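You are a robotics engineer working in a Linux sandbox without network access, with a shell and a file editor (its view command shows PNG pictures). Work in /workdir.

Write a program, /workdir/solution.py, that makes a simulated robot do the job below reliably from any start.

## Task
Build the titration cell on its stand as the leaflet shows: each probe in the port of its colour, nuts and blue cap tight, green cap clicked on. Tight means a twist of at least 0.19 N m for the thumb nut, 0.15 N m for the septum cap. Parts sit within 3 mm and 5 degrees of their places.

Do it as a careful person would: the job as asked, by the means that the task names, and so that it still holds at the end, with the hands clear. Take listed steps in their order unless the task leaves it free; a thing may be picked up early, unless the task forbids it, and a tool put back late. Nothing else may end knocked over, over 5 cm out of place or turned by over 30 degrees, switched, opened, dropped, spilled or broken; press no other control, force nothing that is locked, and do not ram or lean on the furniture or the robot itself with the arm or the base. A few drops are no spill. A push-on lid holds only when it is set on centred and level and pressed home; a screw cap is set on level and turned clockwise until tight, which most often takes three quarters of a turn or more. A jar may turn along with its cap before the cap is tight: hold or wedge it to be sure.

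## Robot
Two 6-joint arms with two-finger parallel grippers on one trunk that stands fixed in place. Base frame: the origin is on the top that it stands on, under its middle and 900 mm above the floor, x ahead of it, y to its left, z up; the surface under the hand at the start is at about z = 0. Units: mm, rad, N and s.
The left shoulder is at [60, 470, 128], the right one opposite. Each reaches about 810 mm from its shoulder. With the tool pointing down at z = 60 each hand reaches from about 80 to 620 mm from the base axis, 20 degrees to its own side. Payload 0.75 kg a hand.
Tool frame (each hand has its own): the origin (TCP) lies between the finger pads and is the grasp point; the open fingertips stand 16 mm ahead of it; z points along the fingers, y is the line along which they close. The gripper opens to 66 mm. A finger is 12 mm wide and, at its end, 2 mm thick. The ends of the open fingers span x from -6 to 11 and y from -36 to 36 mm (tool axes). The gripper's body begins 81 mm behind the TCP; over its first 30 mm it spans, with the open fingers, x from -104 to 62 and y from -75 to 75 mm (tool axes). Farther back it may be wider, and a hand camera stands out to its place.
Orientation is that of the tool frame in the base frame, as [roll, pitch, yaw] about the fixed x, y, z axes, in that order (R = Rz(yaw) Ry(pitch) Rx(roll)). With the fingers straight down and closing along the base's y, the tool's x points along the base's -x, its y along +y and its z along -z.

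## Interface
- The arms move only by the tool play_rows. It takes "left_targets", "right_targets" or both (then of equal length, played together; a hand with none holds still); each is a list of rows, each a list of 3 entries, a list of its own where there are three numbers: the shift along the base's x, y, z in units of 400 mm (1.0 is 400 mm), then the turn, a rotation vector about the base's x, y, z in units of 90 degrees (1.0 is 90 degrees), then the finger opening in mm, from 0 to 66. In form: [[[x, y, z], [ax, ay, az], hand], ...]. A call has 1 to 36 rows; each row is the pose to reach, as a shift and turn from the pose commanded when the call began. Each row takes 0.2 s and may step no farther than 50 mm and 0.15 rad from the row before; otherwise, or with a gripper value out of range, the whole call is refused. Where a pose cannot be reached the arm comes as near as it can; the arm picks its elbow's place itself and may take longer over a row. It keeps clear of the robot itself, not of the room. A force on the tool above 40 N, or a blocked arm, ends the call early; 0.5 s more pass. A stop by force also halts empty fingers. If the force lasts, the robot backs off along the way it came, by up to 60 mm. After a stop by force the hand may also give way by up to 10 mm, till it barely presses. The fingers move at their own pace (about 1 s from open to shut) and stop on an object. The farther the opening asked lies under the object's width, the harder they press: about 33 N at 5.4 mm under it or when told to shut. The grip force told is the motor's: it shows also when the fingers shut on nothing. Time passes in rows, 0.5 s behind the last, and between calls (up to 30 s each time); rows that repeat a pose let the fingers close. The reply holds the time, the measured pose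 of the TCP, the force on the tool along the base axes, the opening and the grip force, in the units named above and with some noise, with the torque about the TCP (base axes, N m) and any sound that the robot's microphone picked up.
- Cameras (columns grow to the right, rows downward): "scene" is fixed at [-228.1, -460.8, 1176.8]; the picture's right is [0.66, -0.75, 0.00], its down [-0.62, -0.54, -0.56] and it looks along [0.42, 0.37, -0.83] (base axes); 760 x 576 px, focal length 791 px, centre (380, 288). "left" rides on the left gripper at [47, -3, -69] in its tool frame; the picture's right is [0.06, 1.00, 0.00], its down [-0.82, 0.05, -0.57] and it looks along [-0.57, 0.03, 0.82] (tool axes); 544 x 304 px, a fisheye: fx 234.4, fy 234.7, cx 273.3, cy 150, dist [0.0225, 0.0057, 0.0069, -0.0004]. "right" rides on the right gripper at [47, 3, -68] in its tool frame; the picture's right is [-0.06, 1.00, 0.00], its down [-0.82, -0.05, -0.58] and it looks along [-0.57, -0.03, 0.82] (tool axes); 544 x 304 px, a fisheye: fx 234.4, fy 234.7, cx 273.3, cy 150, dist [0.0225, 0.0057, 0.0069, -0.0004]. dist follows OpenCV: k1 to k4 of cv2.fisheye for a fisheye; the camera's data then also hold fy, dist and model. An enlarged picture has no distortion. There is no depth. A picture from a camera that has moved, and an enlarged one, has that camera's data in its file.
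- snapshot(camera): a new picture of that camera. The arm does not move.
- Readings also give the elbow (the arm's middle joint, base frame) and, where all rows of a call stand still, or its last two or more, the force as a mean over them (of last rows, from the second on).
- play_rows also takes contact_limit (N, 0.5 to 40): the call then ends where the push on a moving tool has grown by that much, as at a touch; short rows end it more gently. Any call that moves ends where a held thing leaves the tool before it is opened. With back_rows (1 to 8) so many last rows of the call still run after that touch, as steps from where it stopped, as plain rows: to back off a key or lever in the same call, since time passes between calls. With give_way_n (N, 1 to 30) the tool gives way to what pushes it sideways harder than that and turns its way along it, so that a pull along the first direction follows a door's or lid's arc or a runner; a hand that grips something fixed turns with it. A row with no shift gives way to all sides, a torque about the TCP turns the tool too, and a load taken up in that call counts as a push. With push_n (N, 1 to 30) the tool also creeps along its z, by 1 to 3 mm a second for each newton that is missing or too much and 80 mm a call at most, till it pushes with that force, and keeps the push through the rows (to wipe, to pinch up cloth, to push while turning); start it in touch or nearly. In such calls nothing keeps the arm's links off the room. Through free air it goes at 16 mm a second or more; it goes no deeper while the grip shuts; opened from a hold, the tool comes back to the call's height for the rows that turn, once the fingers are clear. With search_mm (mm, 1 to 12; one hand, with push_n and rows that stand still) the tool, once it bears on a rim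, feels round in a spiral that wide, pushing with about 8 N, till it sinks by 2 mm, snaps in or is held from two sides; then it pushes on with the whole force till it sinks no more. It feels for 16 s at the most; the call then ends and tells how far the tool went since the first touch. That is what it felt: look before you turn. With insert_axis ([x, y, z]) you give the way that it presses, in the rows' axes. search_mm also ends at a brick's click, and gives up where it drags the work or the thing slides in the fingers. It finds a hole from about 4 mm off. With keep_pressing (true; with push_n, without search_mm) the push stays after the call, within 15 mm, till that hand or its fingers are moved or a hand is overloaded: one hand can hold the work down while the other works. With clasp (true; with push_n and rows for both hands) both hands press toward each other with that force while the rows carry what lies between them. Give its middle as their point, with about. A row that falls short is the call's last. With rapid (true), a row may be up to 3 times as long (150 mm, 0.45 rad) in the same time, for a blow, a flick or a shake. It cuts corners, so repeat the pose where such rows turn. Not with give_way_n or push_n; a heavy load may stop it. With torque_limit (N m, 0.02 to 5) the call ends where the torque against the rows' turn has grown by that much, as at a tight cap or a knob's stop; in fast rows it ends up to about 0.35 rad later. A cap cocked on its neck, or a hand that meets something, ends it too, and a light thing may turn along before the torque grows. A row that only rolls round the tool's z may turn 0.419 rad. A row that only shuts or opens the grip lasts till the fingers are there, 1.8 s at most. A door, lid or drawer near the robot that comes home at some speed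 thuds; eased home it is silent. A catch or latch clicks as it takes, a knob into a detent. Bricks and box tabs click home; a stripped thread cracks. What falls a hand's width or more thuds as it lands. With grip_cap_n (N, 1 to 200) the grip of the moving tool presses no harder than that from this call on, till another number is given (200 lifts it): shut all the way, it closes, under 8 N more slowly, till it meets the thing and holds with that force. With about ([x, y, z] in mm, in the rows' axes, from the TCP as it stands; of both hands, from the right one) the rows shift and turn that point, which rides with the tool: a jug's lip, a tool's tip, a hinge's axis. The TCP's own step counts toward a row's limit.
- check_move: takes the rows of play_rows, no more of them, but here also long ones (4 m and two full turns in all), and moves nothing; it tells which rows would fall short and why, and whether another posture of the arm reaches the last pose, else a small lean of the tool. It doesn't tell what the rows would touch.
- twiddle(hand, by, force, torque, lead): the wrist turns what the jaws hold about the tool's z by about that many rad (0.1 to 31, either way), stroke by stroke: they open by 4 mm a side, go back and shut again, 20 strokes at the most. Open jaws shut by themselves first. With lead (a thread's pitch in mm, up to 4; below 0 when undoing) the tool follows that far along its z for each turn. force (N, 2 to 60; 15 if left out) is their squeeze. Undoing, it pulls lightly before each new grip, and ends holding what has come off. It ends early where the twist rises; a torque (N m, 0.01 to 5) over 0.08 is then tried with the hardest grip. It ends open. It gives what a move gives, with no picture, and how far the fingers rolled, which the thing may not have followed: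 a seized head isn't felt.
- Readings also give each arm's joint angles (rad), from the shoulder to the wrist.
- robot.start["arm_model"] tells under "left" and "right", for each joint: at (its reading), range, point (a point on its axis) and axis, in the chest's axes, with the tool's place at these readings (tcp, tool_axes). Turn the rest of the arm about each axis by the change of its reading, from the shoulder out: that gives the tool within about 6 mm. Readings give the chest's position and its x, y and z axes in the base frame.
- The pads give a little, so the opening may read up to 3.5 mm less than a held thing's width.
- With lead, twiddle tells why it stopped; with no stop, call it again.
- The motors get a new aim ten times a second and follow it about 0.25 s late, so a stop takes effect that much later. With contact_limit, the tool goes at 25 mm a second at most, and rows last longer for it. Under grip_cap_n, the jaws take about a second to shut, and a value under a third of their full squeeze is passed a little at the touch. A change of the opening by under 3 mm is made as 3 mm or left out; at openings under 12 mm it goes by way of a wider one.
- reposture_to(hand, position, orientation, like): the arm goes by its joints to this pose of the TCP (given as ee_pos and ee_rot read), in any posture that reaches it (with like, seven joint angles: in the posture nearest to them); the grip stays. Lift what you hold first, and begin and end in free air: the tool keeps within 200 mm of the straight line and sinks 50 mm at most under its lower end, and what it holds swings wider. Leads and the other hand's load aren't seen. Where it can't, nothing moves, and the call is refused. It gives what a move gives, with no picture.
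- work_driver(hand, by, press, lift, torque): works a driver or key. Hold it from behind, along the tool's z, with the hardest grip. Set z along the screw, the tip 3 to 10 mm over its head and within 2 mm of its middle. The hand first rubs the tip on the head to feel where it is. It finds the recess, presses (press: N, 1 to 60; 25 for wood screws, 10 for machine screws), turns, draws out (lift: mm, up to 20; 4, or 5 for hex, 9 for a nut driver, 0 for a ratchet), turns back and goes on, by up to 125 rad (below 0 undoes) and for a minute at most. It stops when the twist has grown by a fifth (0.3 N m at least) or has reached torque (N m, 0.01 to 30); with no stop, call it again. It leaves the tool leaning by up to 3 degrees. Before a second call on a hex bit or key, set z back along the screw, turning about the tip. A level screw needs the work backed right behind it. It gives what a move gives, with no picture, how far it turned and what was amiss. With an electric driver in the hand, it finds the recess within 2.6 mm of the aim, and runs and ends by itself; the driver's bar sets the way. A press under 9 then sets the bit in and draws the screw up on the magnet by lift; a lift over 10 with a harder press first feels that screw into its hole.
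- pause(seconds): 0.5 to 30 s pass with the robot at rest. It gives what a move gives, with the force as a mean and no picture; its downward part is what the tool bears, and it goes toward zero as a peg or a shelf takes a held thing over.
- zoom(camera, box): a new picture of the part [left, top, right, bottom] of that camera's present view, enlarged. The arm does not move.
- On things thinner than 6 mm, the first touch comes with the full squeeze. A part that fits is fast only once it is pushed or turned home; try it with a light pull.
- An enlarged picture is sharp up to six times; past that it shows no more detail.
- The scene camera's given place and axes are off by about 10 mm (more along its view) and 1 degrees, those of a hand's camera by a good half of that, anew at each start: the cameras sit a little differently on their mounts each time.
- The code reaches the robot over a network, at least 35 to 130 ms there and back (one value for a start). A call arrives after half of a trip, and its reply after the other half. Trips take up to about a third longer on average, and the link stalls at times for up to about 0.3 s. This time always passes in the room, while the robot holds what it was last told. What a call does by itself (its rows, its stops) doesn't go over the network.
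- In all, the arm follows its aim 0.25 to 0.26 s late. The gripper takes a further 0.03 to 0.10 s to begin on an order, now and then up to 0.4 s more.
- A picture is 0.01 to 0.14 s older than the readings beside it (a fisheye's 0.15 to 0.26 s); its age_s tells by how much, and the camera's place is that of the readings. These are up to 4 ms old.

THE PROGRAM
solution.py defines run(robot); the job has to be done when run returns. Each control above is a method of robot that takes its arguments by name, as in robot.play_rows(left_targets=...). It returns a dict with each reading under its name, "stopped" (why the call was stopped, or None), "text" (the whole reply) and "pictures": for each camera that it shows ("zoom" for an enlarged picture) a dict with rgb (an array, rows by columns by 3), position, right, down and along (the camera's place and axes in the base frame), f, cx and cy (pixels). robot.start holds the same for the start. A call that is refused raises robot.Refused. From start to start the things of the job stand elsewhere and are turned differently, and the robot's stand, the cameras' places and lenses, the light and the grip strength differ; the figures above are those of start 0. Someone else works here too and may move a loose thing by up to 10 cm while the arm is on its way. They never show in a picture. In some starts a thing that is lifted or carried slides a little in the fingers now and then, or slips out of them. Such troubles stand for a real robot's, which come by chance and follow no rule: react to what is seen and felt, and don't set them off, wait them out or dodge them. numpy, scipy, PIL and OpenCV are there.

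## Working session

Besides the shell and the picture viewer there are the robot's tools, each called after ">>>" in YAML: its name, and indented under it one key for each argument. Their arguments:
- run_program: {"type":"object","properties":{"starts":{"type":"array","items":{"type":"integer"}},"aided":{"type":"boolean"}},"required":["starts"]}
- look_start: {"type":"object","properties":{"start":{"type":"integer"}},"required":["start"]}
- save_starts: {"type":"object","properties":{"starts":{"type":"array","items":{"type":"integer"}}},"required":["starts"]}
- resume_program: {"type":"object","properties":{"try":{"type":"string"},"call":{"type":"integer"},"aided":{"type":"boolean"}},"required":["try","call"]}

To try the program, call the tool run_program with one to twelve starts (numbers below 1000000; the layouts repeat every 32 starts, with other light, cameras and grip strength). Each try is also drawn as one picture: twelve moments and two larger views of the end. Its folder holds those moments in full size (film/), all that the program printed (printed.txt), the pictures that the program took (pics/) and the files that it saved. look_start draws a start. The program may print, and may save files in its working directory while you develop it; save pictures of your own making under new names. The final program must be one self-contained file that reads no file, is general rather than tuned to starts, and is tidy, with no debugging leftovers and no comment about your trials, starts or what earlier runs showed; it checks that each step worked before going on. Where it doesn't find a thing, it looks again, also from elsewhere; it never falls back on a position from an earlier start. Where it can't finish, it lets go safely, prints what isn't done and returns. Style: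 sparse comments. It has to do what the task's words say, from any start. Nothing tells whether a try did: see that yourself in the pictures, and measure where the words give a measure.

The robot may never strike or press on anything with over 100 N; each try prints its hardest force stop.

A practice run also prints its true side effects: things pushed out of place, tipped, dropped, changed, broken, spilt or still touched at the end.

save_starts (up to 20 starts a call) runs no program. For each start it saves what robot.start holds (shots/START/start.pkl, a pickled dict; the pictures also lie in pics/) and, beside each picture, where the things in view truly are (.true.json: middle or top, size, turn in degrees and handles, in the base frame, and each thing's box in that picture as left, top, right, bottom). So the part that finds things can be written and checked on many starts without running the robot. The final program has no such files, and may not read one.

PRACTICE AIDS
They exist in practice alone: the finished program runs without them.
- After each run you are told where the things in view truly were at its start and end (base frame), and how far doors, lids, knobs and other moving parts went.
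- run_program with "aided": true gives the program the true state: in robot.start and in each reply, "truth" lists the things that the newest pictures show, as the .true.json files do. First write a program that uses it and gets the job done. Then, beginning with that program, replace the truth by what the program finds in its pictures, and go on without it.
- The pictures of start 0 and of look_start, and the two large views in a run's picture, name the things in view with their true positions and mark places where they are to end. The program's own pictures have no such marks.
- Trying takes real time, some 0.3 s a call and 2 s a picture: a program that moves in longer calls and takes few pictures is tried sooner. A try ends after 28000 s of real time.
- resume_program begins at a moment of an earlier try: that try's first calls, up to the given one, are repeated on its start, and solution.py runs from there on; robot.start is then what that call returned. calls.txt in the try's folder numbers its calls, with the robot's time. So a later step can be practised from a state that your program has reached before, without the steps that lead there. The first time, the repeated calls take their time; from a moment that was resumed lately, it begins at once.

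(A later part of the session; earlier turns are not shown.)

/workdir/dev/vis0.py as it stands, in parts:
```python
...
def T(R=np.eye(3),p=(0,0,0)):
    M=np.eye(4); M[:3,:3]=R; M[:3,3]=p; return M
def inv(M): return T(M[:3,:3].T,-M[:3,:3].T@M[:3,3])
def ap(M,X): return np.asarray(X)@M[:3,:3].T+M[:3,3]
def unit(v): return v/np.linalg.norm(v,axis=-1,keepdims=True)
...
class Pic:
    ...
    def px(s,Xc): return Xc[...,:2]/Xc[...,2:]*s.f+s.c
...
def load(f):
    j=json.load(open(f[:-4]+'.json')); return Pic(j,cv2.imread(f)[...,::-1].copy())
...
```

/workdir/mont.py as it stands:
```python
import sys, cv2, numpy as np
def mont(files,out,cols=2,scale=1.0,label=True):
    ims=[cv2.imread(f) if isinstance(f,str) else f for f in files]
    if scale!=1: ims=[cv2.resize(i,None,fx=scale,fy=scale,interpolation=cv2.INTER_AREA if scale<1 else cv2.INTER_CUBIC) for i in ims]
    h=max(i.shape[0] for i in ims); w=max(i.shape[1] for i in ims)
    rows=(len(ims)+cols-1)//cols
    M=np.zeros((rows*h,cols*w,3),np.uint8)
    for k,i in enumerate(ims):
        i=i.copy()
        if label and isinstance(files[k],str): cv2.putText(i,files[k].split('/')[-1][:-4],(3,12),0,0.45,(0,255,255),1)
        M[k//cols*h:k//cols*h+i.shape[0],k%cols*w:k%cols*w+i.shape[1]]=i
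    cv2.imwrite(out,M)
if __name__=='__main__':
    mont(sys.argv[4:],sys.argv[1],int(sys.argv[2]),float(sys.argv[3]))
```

```bash
cd /workdir/dev; cat > v2.py <<'E'
from vis0 import *
import sys; sys.path.insert(0,'..')
from mont import mont
def bright(i): return np.clip(255*(i/255.)**0.55,0,255).astype(np.uint8)
D=pickle.load(open(f'../runs/006_start14/log.pkl','rb'))
L=D['right']
for r in L[:2]: print(r['f'],r['cx'],r['cy'])
print([r['width'] for r in L])
mont([bright(Pic(L[i]).rgb[...,::-1]) for i in (0,4,8,1,5,9)],'../tmp/a.png',3)
# gripper side/front measurements
D=pickle.load(open(f'../runs/006_start5/log.pkl','rb'))
G=[r for r in D['scene'] if r['tag'].startswith('grip')]
D=pickle.load(open(f'../runs/006_start18/log.pkl','rb'))
G+=[r for r in D['scene'] if r['tag'].startswith('grip')]
def meas(r,pts,tip,ax):
    p=Pic(r); M=inv(T(r['R'],r['p']))@p.T
    def bp(u):
        d=M[:3,:3]@np.r_[(np.array(u)-p.c)/p.f,1]; return M[:3,3]-d*M[ax,3]/d[ax]
    o=bp(tip); print(np.array([bp(u)-o+[0,0,16] for u in pts]).round(0).tolist())
meas(G[0],[(535,497),(556,499),(499,356),(510,346),(606,358),(626,382),(610,405),(520,322),(602,335),(500,295),(505,208),(365,222),(378,270),(440,193),(478,245),(500,248),(640,285),(643,298),(682,301),(703,322),(683,342),(660,320),(612,205),(518,190),(580,42),(515,160),(660,60),(700,110)],(552,499),1)
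meas(G[4],[(473,487),(607,507),(437,365),(488,355),(446,312),(491,320),(640,378),(684,392),(690,337),(420,310),(425,268),(729,302),(722,346),(552,222),(625,228),(640,240),(636,272),(520,190),(578,42),(660,60)],(540,497),0)
E
python3 v2.py
```

```text
260.5 274.9 390.7
556.1 274.3 327.2
[65.9, 65.9, 50.0, 50.0, 29.9, 29.9, 15.1, 15.1, 0.0, 0.0]
[[-9.0, 0.0, 17.0], [2.0, 0.0, 16.0], [-43.0, 0.0, -52.0], [-39.0, 0.0, -59.0], [10.0, 0.0, -62.0], [22.0, 0.0, -51.0], [17.0, 0.0, -38.0], [-37.0, 0.0, -72.0], [5.0, 0.0, -73.0], [-50.0, 0.0, -84.0], [-57.0, 0.0, -130.0], [-128.0, 0.0, -110.0], [-115.0, 0.0, -86.0], [-92.0, 0.0, -132.0], [-67.0, 0.0, -108.0], [-55.0, 0.0, -108.0], [17.0, 0.0, -102.0], [20.0, 0.0, -95.0], [39.0, 0.0, -97.0], [51.0, 0.0, -88.0], [44.0, 0.0, -77.0], [31.0, 0.0, -86.0], [-5.0, 0.0, -140.0], [-53.0, 0.0, -140.0], [-40.0, 0.0, -220.0], [-58.0, 0.0, -155.0], [1.0, 0.0, -216.0], [25.0, 0.0, -194.0]]
[[0.0, 34.0, 18.0], [0.0, -33.0, 14.0], [0.0, 67.0, -42.0], [0.0, 42.0, -52.0], [0.0, 69.0, -70.0], [0.0, 45.0, -71.0], [0.0, -34.0, -55.0], [0.0, -56.0, -52.0], [0.0, -53.0, -80.0], [0.0, 82.0, -69.0], [0.0, 85.0, -91.0], [0.0, -67.0, -101.0], [0.0, -68.0, -79.0], [0.0, 26.0, -126.0], [0.0, -10.0, -129.0], [0.0, -18.0, -124.0], [0.0, -20.0, -108.0], [0.0, 46.0, -140.0], [0.0, 35.0, -219.0], [0.0, -7.0, -216.0]]
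```

View /workdir/tmp/a.png

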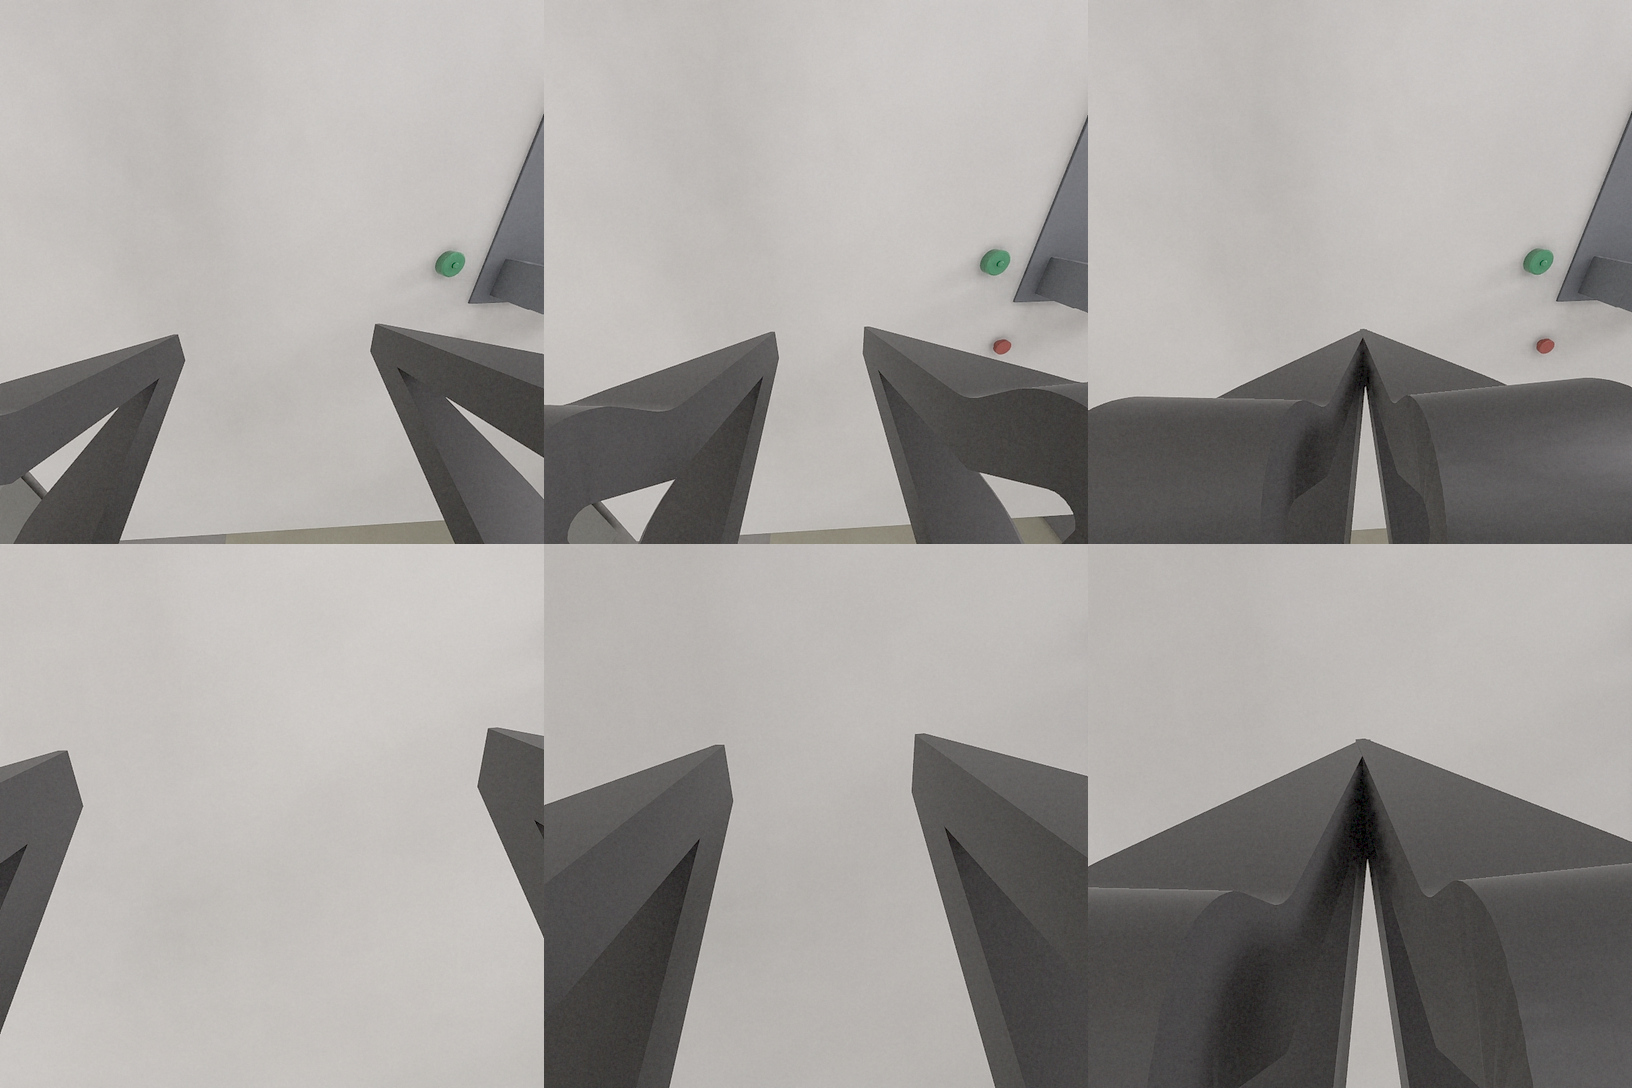

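```bash
cd /workdir/dev; cat > m1.py <<'E'
from vis0 import *
from scipy.optimize import least_squares
np.set_printoptions(precision=1)
def ray(p,u): return p.T[:3,3],unit(p.T[:3,:3]@np.r_[(np.array(u)-p.c)/p.f,1])
def tri(*a):
    A=np.zeros((3,3));b=np.zeros(3)
    for p,u in a:
        o,d=ray(p,u); M=np.eye(3)-np.outer(d,d); A+=M;b+=M@o
    return np.linalg.solve(A,b)
def bp(p,u,z):
    o,d=ray(p,u); return o+d*(z-o[2])/d[2]
S={s:load(f'../shots/{s}/pics/000_scene.png') for s in range(20)}
print('mast base top',tri((S[0],(272,438)),(S[1],(461,312)),(S[2],(240,438))))
print('joint',tri((S[0],(62,325)),(S[1],(655,262))),'head',tri((S[0],(55,205)),(S[1],(668,195))))
print('base L',np.array([bp(S[1],u,15) for u in [(268,468),(272,507),(303,537),(343,525),(366,489),(357,450),(323,432),(388,497),(408,522),(402,550),(381,561),(340,520)]]).round()[:,:2].tolist())
z=load('../runs/003_start2/pics/001_zoom.png')
a=bp(z,(108,326),1);b=bp(z,(459,569),1); print(a,b,np.linalg.norm(a-b))
u=unit(a-b); o,d=ray(z,(628,220)); t=((b-o)@u)/(d@u); c=o+t*d; print('top',c,np.linalg.norm(c-b),np.degrees(np.arctan2(np.linalg.norm((c-b)[:2]),c[2])),'foot',bp(z,(597,444),1),np.linalg.norm(bp(z,(597,444),1)-b))
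v=unit(c-b); W=np.linalg.norm(a-b);H=np.linalg.norm(c-b)
U,V=np.meshgrid(np.arange(0,W,.5),np.arange(H,0,-.5)); X=a+U[...,None]*-u+V[...,None]*v
uv=z.px(ap(inv(z.T),X)).astype(np.float32); im=cv2.remap(z.rgb[...,::-1],uv[...,0],uv[...,1],1)
cv2.imwrite('../tmp/a.png',np.clip(im*1.45,0,255).astype(np.uint8)); print(im.shape)
z=load('../runs/003_start2/pics/008_zoom.png')
o=bp(z,(310,245),74); print(np.array([bp(z,u,74)-o for u in [(83,160),(140,84),(680,375),(626,460),(183,170),(440,310),(572,385)]]),bp(z,(697,479),4)-o)
E
python3 m1.py
```

```text
mast base top [20.3 -3.9 21.9]
joint [-153.     5.7  567.8] head [-105.5   11.6  687.1]
base L [[173.0, 518.0], [120.0, 573.0], [34.0, 582.0], [-20.0, 519.0], [-20.0, 438.0], [39.0, 385.0], [120.0, 395.0], [-67.0, 425.0], [-126.0, 442.0], [-143.0, 491.0], [-119.0, 530.0], [-9.0, 515.0]]
[600.3 332.6   1. ] [539.9 -70.9   1. ] 407.9908809072525
top [684.8 -92.6 258.7] 296.4258432755114 29.52733438182622 foot [ 720.5 -102.1    1. ] 183.23946497116356
(593, 816, 3)
[[ -13.2   80.9    0. ]
 [  24.5   80.8    0. ]
 [  23.5 -124.6   -0. ]
 [ -14.4 -123.6    0. ]
 [   2.2   50.5    0. ]
 [   1.8  -48.     0. ]
 [   0.6  -96.9    0. ]] [  33.5 -144.4  -70. ]
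```

View /workdir/tmp/a.png

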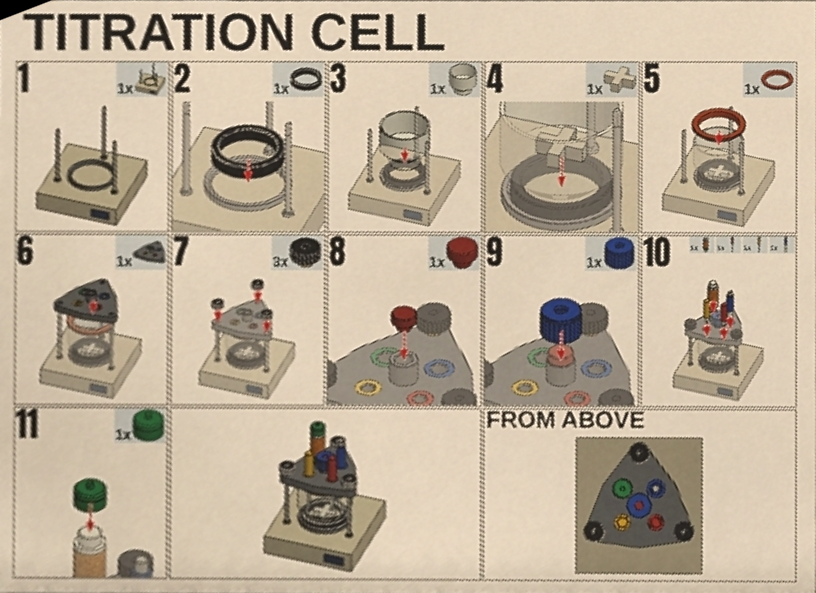

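```bash
cd /workdir; ls; ls dev runs shots | head -80; wc -l dev/*.py; cat dev/vis0.py
```

```text
dev
mont.py
pics
runs
shots
solution.py
start0
tmp
dev:
base0.py
c1.pkl
c1.py
c2.py
c3.pkl
c3.py
e1.py
e2.py
e3.py
m0.py
m1.py
v1.py
v2.py
vis0.py

runs:
002_start0
003_start2
004_start2
005_start1
005_start10
005_start6
005_start7
006_start14
006_start18
006_start5
006_start6
007_start10
007_start9

shots:
0
1
10
11
12
13
14
15
16
17
18
19
2
3
4
5
6
7
8
9
   36 dev/base0.py
   79 dev/c1.py
    7 dev/c2.py
   56 dev/c3.py
   24 dev/e1.py
   34 dev/e2.py
   28 dev/e3.py
   22 dev/m0.py
   24 dev/m1.py
   20 dev/v1.py
   21 dev/v2.py
   89 dev/vis0.py
  440 total
import numpy as np, cv2, pickle, json
from scipy.spatial.transform import Rotation as Rot
from scipy.ndimage import map_coordinates
np.set_printoptions(suppress=True, precision=2, linewidth=170)
def rv(v): return cv2.Rodrigues(np.asarray(v,float))[0]
def lg(R): return Rot.from_matrix(R).as_rotvec()
def Rz(a): return rv([0,0,a])
def T(R=np.eye(3),p=(0,0,0)):
    M=np.eye(4); M[:3,:3]=R; M[:3,3]=p; return M
def inv(M): return T(M[:3,:3].T,-M[:3,:3].T@M[:3,3])
def ap(M,X): return np.asarray(X)@M[:3,:3].T+M[:3,3]
def unit(v): return v/np.linalg.norm(v,axis=-1,keepdims=True)
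def orth(M):
    u,_,v=np.linalg.svd(M); return u@v
class Pic:
    def __init__(s,d,rgb=None):
        s.d=d
        s.rgb=rgb if rgb is not None else cv2.imdecode(d['png'],1)[...,::-1].copy()
        s.f=d['f']; s.c=np.array([d['cx'],d['cy']])-0.5
        s.T=T(orth(np.array([d['right'],d['down'],d['along']]).T),d['position'])
        s.L=cv2.GaussianBlur(np.log(s.rgb.astype(np.float32)+12),(0,0),0.7)
    def px(s,Xc): return Xc[...,:2]/Xc[...,2:]*s.f+s.c
    def sample(s,uv):
        sh=uv.shape[:-1]; m=uv.reshape(sh[0],-1,2).astype(np.float32)
        return cv2.remap(s.L,m[...,0],m[...,1],cv2.INTER_LINEAR,borderMode=cv2.BORDER_REPLICATE).reshape(*sh,3)
def load(f):
    j=json.load(open(f[:-4]+'.json')); return Pic(j,cv2.imread(f)[...,::-1].copy())
ANY=(0,0,0)
def circle(r,z,w=ANY,n=48,o=(0,0)):
    a=np.arange(n)*2*np.pi/n; e=np.c_[np.cos(a),np.sin(a),0*a]
    return e*r+[*o,z], e@Rz(np.pi/2).T, e, np.tile(w,(n,1))
def sides(eye,a,b,r,w=ANY,n=12,only=None):
    a=np.array(a,float);b=np.array(b,float); t=unit(b-a); P=a+np.outer((np.arange(n)+.5)/n,b-a)
    v=eye-a; v=v-t*(v@t); d=np.linalg.norm(v); v/=d; u=np.cross(t,v); k=min(r/d,.99); out=[]
    for sg in (1,-1):
        e=v*k+sg*u*np.sqrt(1-k*k)
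        if only is not None and e@only<0: continue
        out.append((P+r*e,np.tile(t,(n,1)),np.tile(e,(n,1)),np.tile(w,(n,1))))
    return join(out)
def join(L): return tuple(np.vstack(x) for x in zip(*L))
def hit_tube(eye,X,ri,ro,z0,z1,o=(0,0),eps=0.3):
    D=eye-X; dz=np.where(abs(D[:,2])<1e-9,1e-9,D[:,2]); a=(z0+eps-X[:,2])/dz; b=(z1-eps-X[:,2])/dz
    lo=np.maximum(np.minimum(a,b),0); hi=np.minimum(np.maximum(a,b),1)
    P=X[:,:2]-o; d=D[:,:2]; t=np.clip(-(P*d).sum(1)/((d*d).sum(1)+1e-9),lo,hi)
    r=lambda t: np.linalg.norm(P+d*t[:,None],axis=1)
    return (hi>lo)&(r(t)<ro-eps)&(np.maximum(r(lo),r(hi))>ri+eps)
def project(pic,Tco,E):
    X,t,e,w=E; Xc=ap(Tco,X); uv=pic.px(Xc); tt=unit(pic.px(ap(Tco,X+0.05*t))-uv); n=np.c_[tt[:,1],-tt[:,0]]
    n*=np.where(((pic.px(ap(Tco,X+0.05*e))-uv)*n).sum(1)<0,-1,1)[:,None]
    return uv,n,Xc
def response(pic,uv,n,w,rng,step=0.5):
    s=np.arange(-rng-1,rng+1.01,step); k=int(round(1/step))
    tt=np.c_[-n[:,1],n[:,0]]
    P=sum(pic.sample(uv[:,None]+n[:,None]*s[None,:,None]+o*tt[:,None]) for o in (-1.5,0,1.5))/3
    G=P[:,:-2*k]-P[:,2*k:]
    r=np.where((w==0).all(1)[:,None],np.linalg.norm(G,axis=2)/1.7,(G*w[:,None]).sum(2))
    return s[k:-k],r
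def find_edges(pic,uv,n,w,rng,thr=0.03):
    s,r=response(pic,uv,n,w,rng+.5)
    pk=(r[:,1:-1]>=r[:,:-2])&(r[:,1:-1]>r[:,2:])
    sc=np.where(pk,r[:,1:-1]*np.exp(-.5*(s[1:-1]/rng)**2),-1); i=sc.argmax(1)+1; k=np.arange(len(i))
    a,b,c=r[k,i-1],r[k,i],r[k,i+1]
    d=s[i]+.5*np.clip(.5*(a-c)/np.minimum(a-2*b+c,-1e-9),-1,1)
    return d,(sc.max(1)>0)&(b>thr),b
def draw(pic,uv,img=None,col=(0,255,0),k=1):
    if img is None: img=cv2.resize(pic.rgb[...,::-1],None,fx=k,fy=k,interpolation=cv2.INTER_CUBIC)
    for u in uv:
        if np.all(abs(u)<5000): cv2.circle(img,tuple(int(x) for x in np.round(((u+.5)*k-.5)*16)),10,col,-1,cv2.LINE_AA,4)
    return img
SH={'left':np.array([60,470,128.]),'right':np.array([60,-470,128.])}
SG={'left':np.array([-1,1,1,-1,1,-1.]),'right':np.ones(6)}
def myq(hand,q): return np.array(q)[[0,1,3,4,5,6]]*SG[hand]
AX=np.array([[0,0,1],[0,1,0],[0,1,0],[0,0,1],[0,1,0],[0,0,1.]])
OFF=np.array([[0,0,0],[0,0,0],[59.55,0,300],[0,0,200],[0,0,100],[0,0,199.8]])
def chain(hand,q):
    M=T(p=SH[hand]); out=[]
    for a,o,x in zip(AX,OFF,q):
        M=M@T(rv(a*x),o); out.append(M)
    return out
def fk(hand,q): return chain(hand,q)[-1]
def xf(x): return T(rv(x[:3]),x[3:6])
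def jac(hand,q):
    C=chain(hand,q); p=C[-1][:3,3]
    A=np.array([c[:3,:3]@a for c,a in zip(C,AX)])
    return np.vstack([np.cross(A,p-np.array([c[:3,3] for c in C])).T,A.T])
def ikn(hand,p,R,q):
    for _ in range(5):
        M=fk(hand,q); q=q+np.linalg.solve(jac(hand,q),np.r_[p-M[:3,3],lg(R@M[:3,:3].T)])
    return q
```

```bash
cd /workdir; cat dev/base0.py; cat dev/e3.py; cat mont.py
```

```text
import numpy as np, pickle, time
from scipy.spatial.transform import Rotation as Rot
np.set_printoptions(suppress=True, precision=2, linewidth=160)
def rv(v): return Rot.from_rotvec(v).as_matrix()
def lg(R): return Rot.from_matrix(R).as_rotvec()
def Rz(a): return rv([0,0,a])
DOWN=np.diag([-1.,1,-1])
SH={'left':np.array([60,470,128.]),'right':np.array([60,-470,128.])}
def orient(hand,p,roll=0,tilt=0):
    az=np.arctan2(p[1]-SH[hand][1],p[0]-SH[hand][0])
    return Rz(az)@rv([0,-tilt,0])@Rz(roll)@DOWN
class Arm:
    def __init__(s,robot,hand):
        s.r=robot; s.h=hand; s.take(robot.start); s.cp=s.p.copy(); s.cR=s.R.copy(); s.w=66; s.log=[]
    def take(s,d):
        s.d=d; s.p=np.array(d[s.h+'_ee_pos']); s.R=Rot.from_euler('xyz',d[s.h+'_ee_rot']).as_matrix(); s.q=np.array(d[s.h+'_joint angles']); s.F=np.array(d[s.h+'_ft_force']); s.width=d[s.h+'_width']
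    def rel(s,dp,dr=(0,0,0),w=None,step=45,hold=0,**kw):
        if w is not None: s.w=w
        dp=np.array(dp,float); dr=np.array(dr,float)
        n=max(1,int(np.ceil(max(np.linalg.norm(dp)/step,np.linalg.norm(dr)/0.14))))
        rows=[[list(map(float,dp*i/n/400)),list(map(float,dr*i/n/(np.pi/2))),float(s.w)] for i in range(1,n+1)]
        rows+=[rows[-1]]*hold
        d=s.r.play_rows(**{s.h+'_targets':rows},**kw); s.take(d)
        s.cp=s.cp+dp; s.cR=rv(dr)@s.cR
        if d['stopped']: print('STOP',d['stopped']); s.cp=s.p.copy(); s.cR=s.R.copy()
        return d
    def go(s,p,R,w=None,**kw): return s.rel(np.array(p)-s.cp,lg(R@s.cR.T),w,**kw)
    def shot(s,box=None,tag=''):
        d=s.r.zoom(camera=s.h,box=box) if box is not None else s.r.snapshot(camera=s.h)
        pic=d['pictures']['zoom' if box is not None else s.h]
        import cv2
        rec={k:v for k,v in pic.items() if k!='rgb'}
        rec.update(png=cv2.imencode('.png',pic['rgb'][...,::-1])[1],hand=s.h,p=s.p,R=s.R,q=s.q,cp=s.cp,cR=s.cR,F=s.F,width=s.width,tag=tag,truth=d.get('truth'))
        s.log.append(rec); return pic
def things(robot):
    return {(t['name'],i):t for i,t in enumerate(robot.start['truth'])}
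def run(robot):
    T={t['name']:t for t in robot.start['truth']}
    st=np.array(T['cell stirrer stand']['centre'])
    hand='left' if np.linalg.norm(st-SH['left'])<np.linalg.norm(st-SH['right']) else 'right'
    a=Arm(robot,hand); o=Arm(robot,'right' if hand=='left' else 'left')
    p=SH[o.h]+[250,0,150]; o.go(p,orient(o.h,p)); a.take(o.d)
    p=a.cp.copy(); p[2]=240; a.go(p,a.cR,w=0)
    p=np.array([st[0],st[1],220.]); R=orient(hand,p); a.go(p,R); 
    out=[]
    def rec(tag): out.append(dict(tag=tag,p=a.p,R=a.R,cp=a.cp,cR=a.cR,q=a.q,F=a.F,t=a.d['t'],M=a.d[hand+'_moment'],stopped=a.d['stopped']))
    rec('s')
    for ax in np.eye(3):
        for sg,n in ((1,6),(-1,10),(1,4)):
            for i in range(n): a.rel(ax*sg*1.5); rec('step')
    for i in range(3): a.take(robot.pause(seconds=1)); rec('pause')
    for sg in (1,-1,1,-1):
        for i in range(4): a.rel([0,0,sg*8]); rec('big')
    a.go([st[0],st[1],95],R); rec('low')
    d=a.rel([0,0,-60],contact_limit=6); rec('touch'); print(d['text'][:400])
    a.rel([0,0,0]); rec('after')
    for i in range(6): a.rel([0,0,-3]); rec('press')
    for i in range(6): a.rel([0,0,3]); rec('release')
    u=SH[hand]-st; u[2]=0; u/=np.linalg.norm(u); u=Rz(0.5 if hand=='right' else -0.5)@u
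    a.rel([0,0,-6])
    for i in range(12): a.rel(u*10); rec('drag')
    d=robot.snapshot(camera='scene'); print([(t['centre'],t['yaw']) for t in d['truth'] if 'stand' in t['name']])
    a.rel(-u*15); a.rel([0,0,180]); rec('up')
    pickle.dump(out,open('log.pkl','wb'))
import sys, cv2, numpy as np
def mont(files,out,cols=2,scale=1.0,label=True):
    ims=[cv2.imread(f) if isinstance(f,str) else f for f in files]
    if scale!=1: ims=[cv2.resize(i,None,fx=scale,fy=scale,interpolation=cv2.INTER_AREA if scale<1 else cv2.INTER_CUBIC) for i in ims]
    h=max(i.shape[0] for i in ims); w=max(i.shape[1] for i in ims)
    rows=(len(ims)+cols-1)//cols
    M=np.zeros((rows*h,cols*w,3),np.uint8)
    for k,i in enumerate(ims):
        i=i.copy()
        if label and isinstance(files[k],str): cv2.putText(i,files[k].split('/')[-1][:-4],(3,12),0,0.45,(0,255,255),1)
        M[k//cols*h:k//cols*h+i.shape[0],k%cols*w:k%cols*w+i.shape[1]]=i
    cv2.imwrite(out,M)
if __name__=='__main__':
    mont(sys.argv[4:],sys.argv[1],int(sys.argv[2]),float(sys.argv[3]))
```

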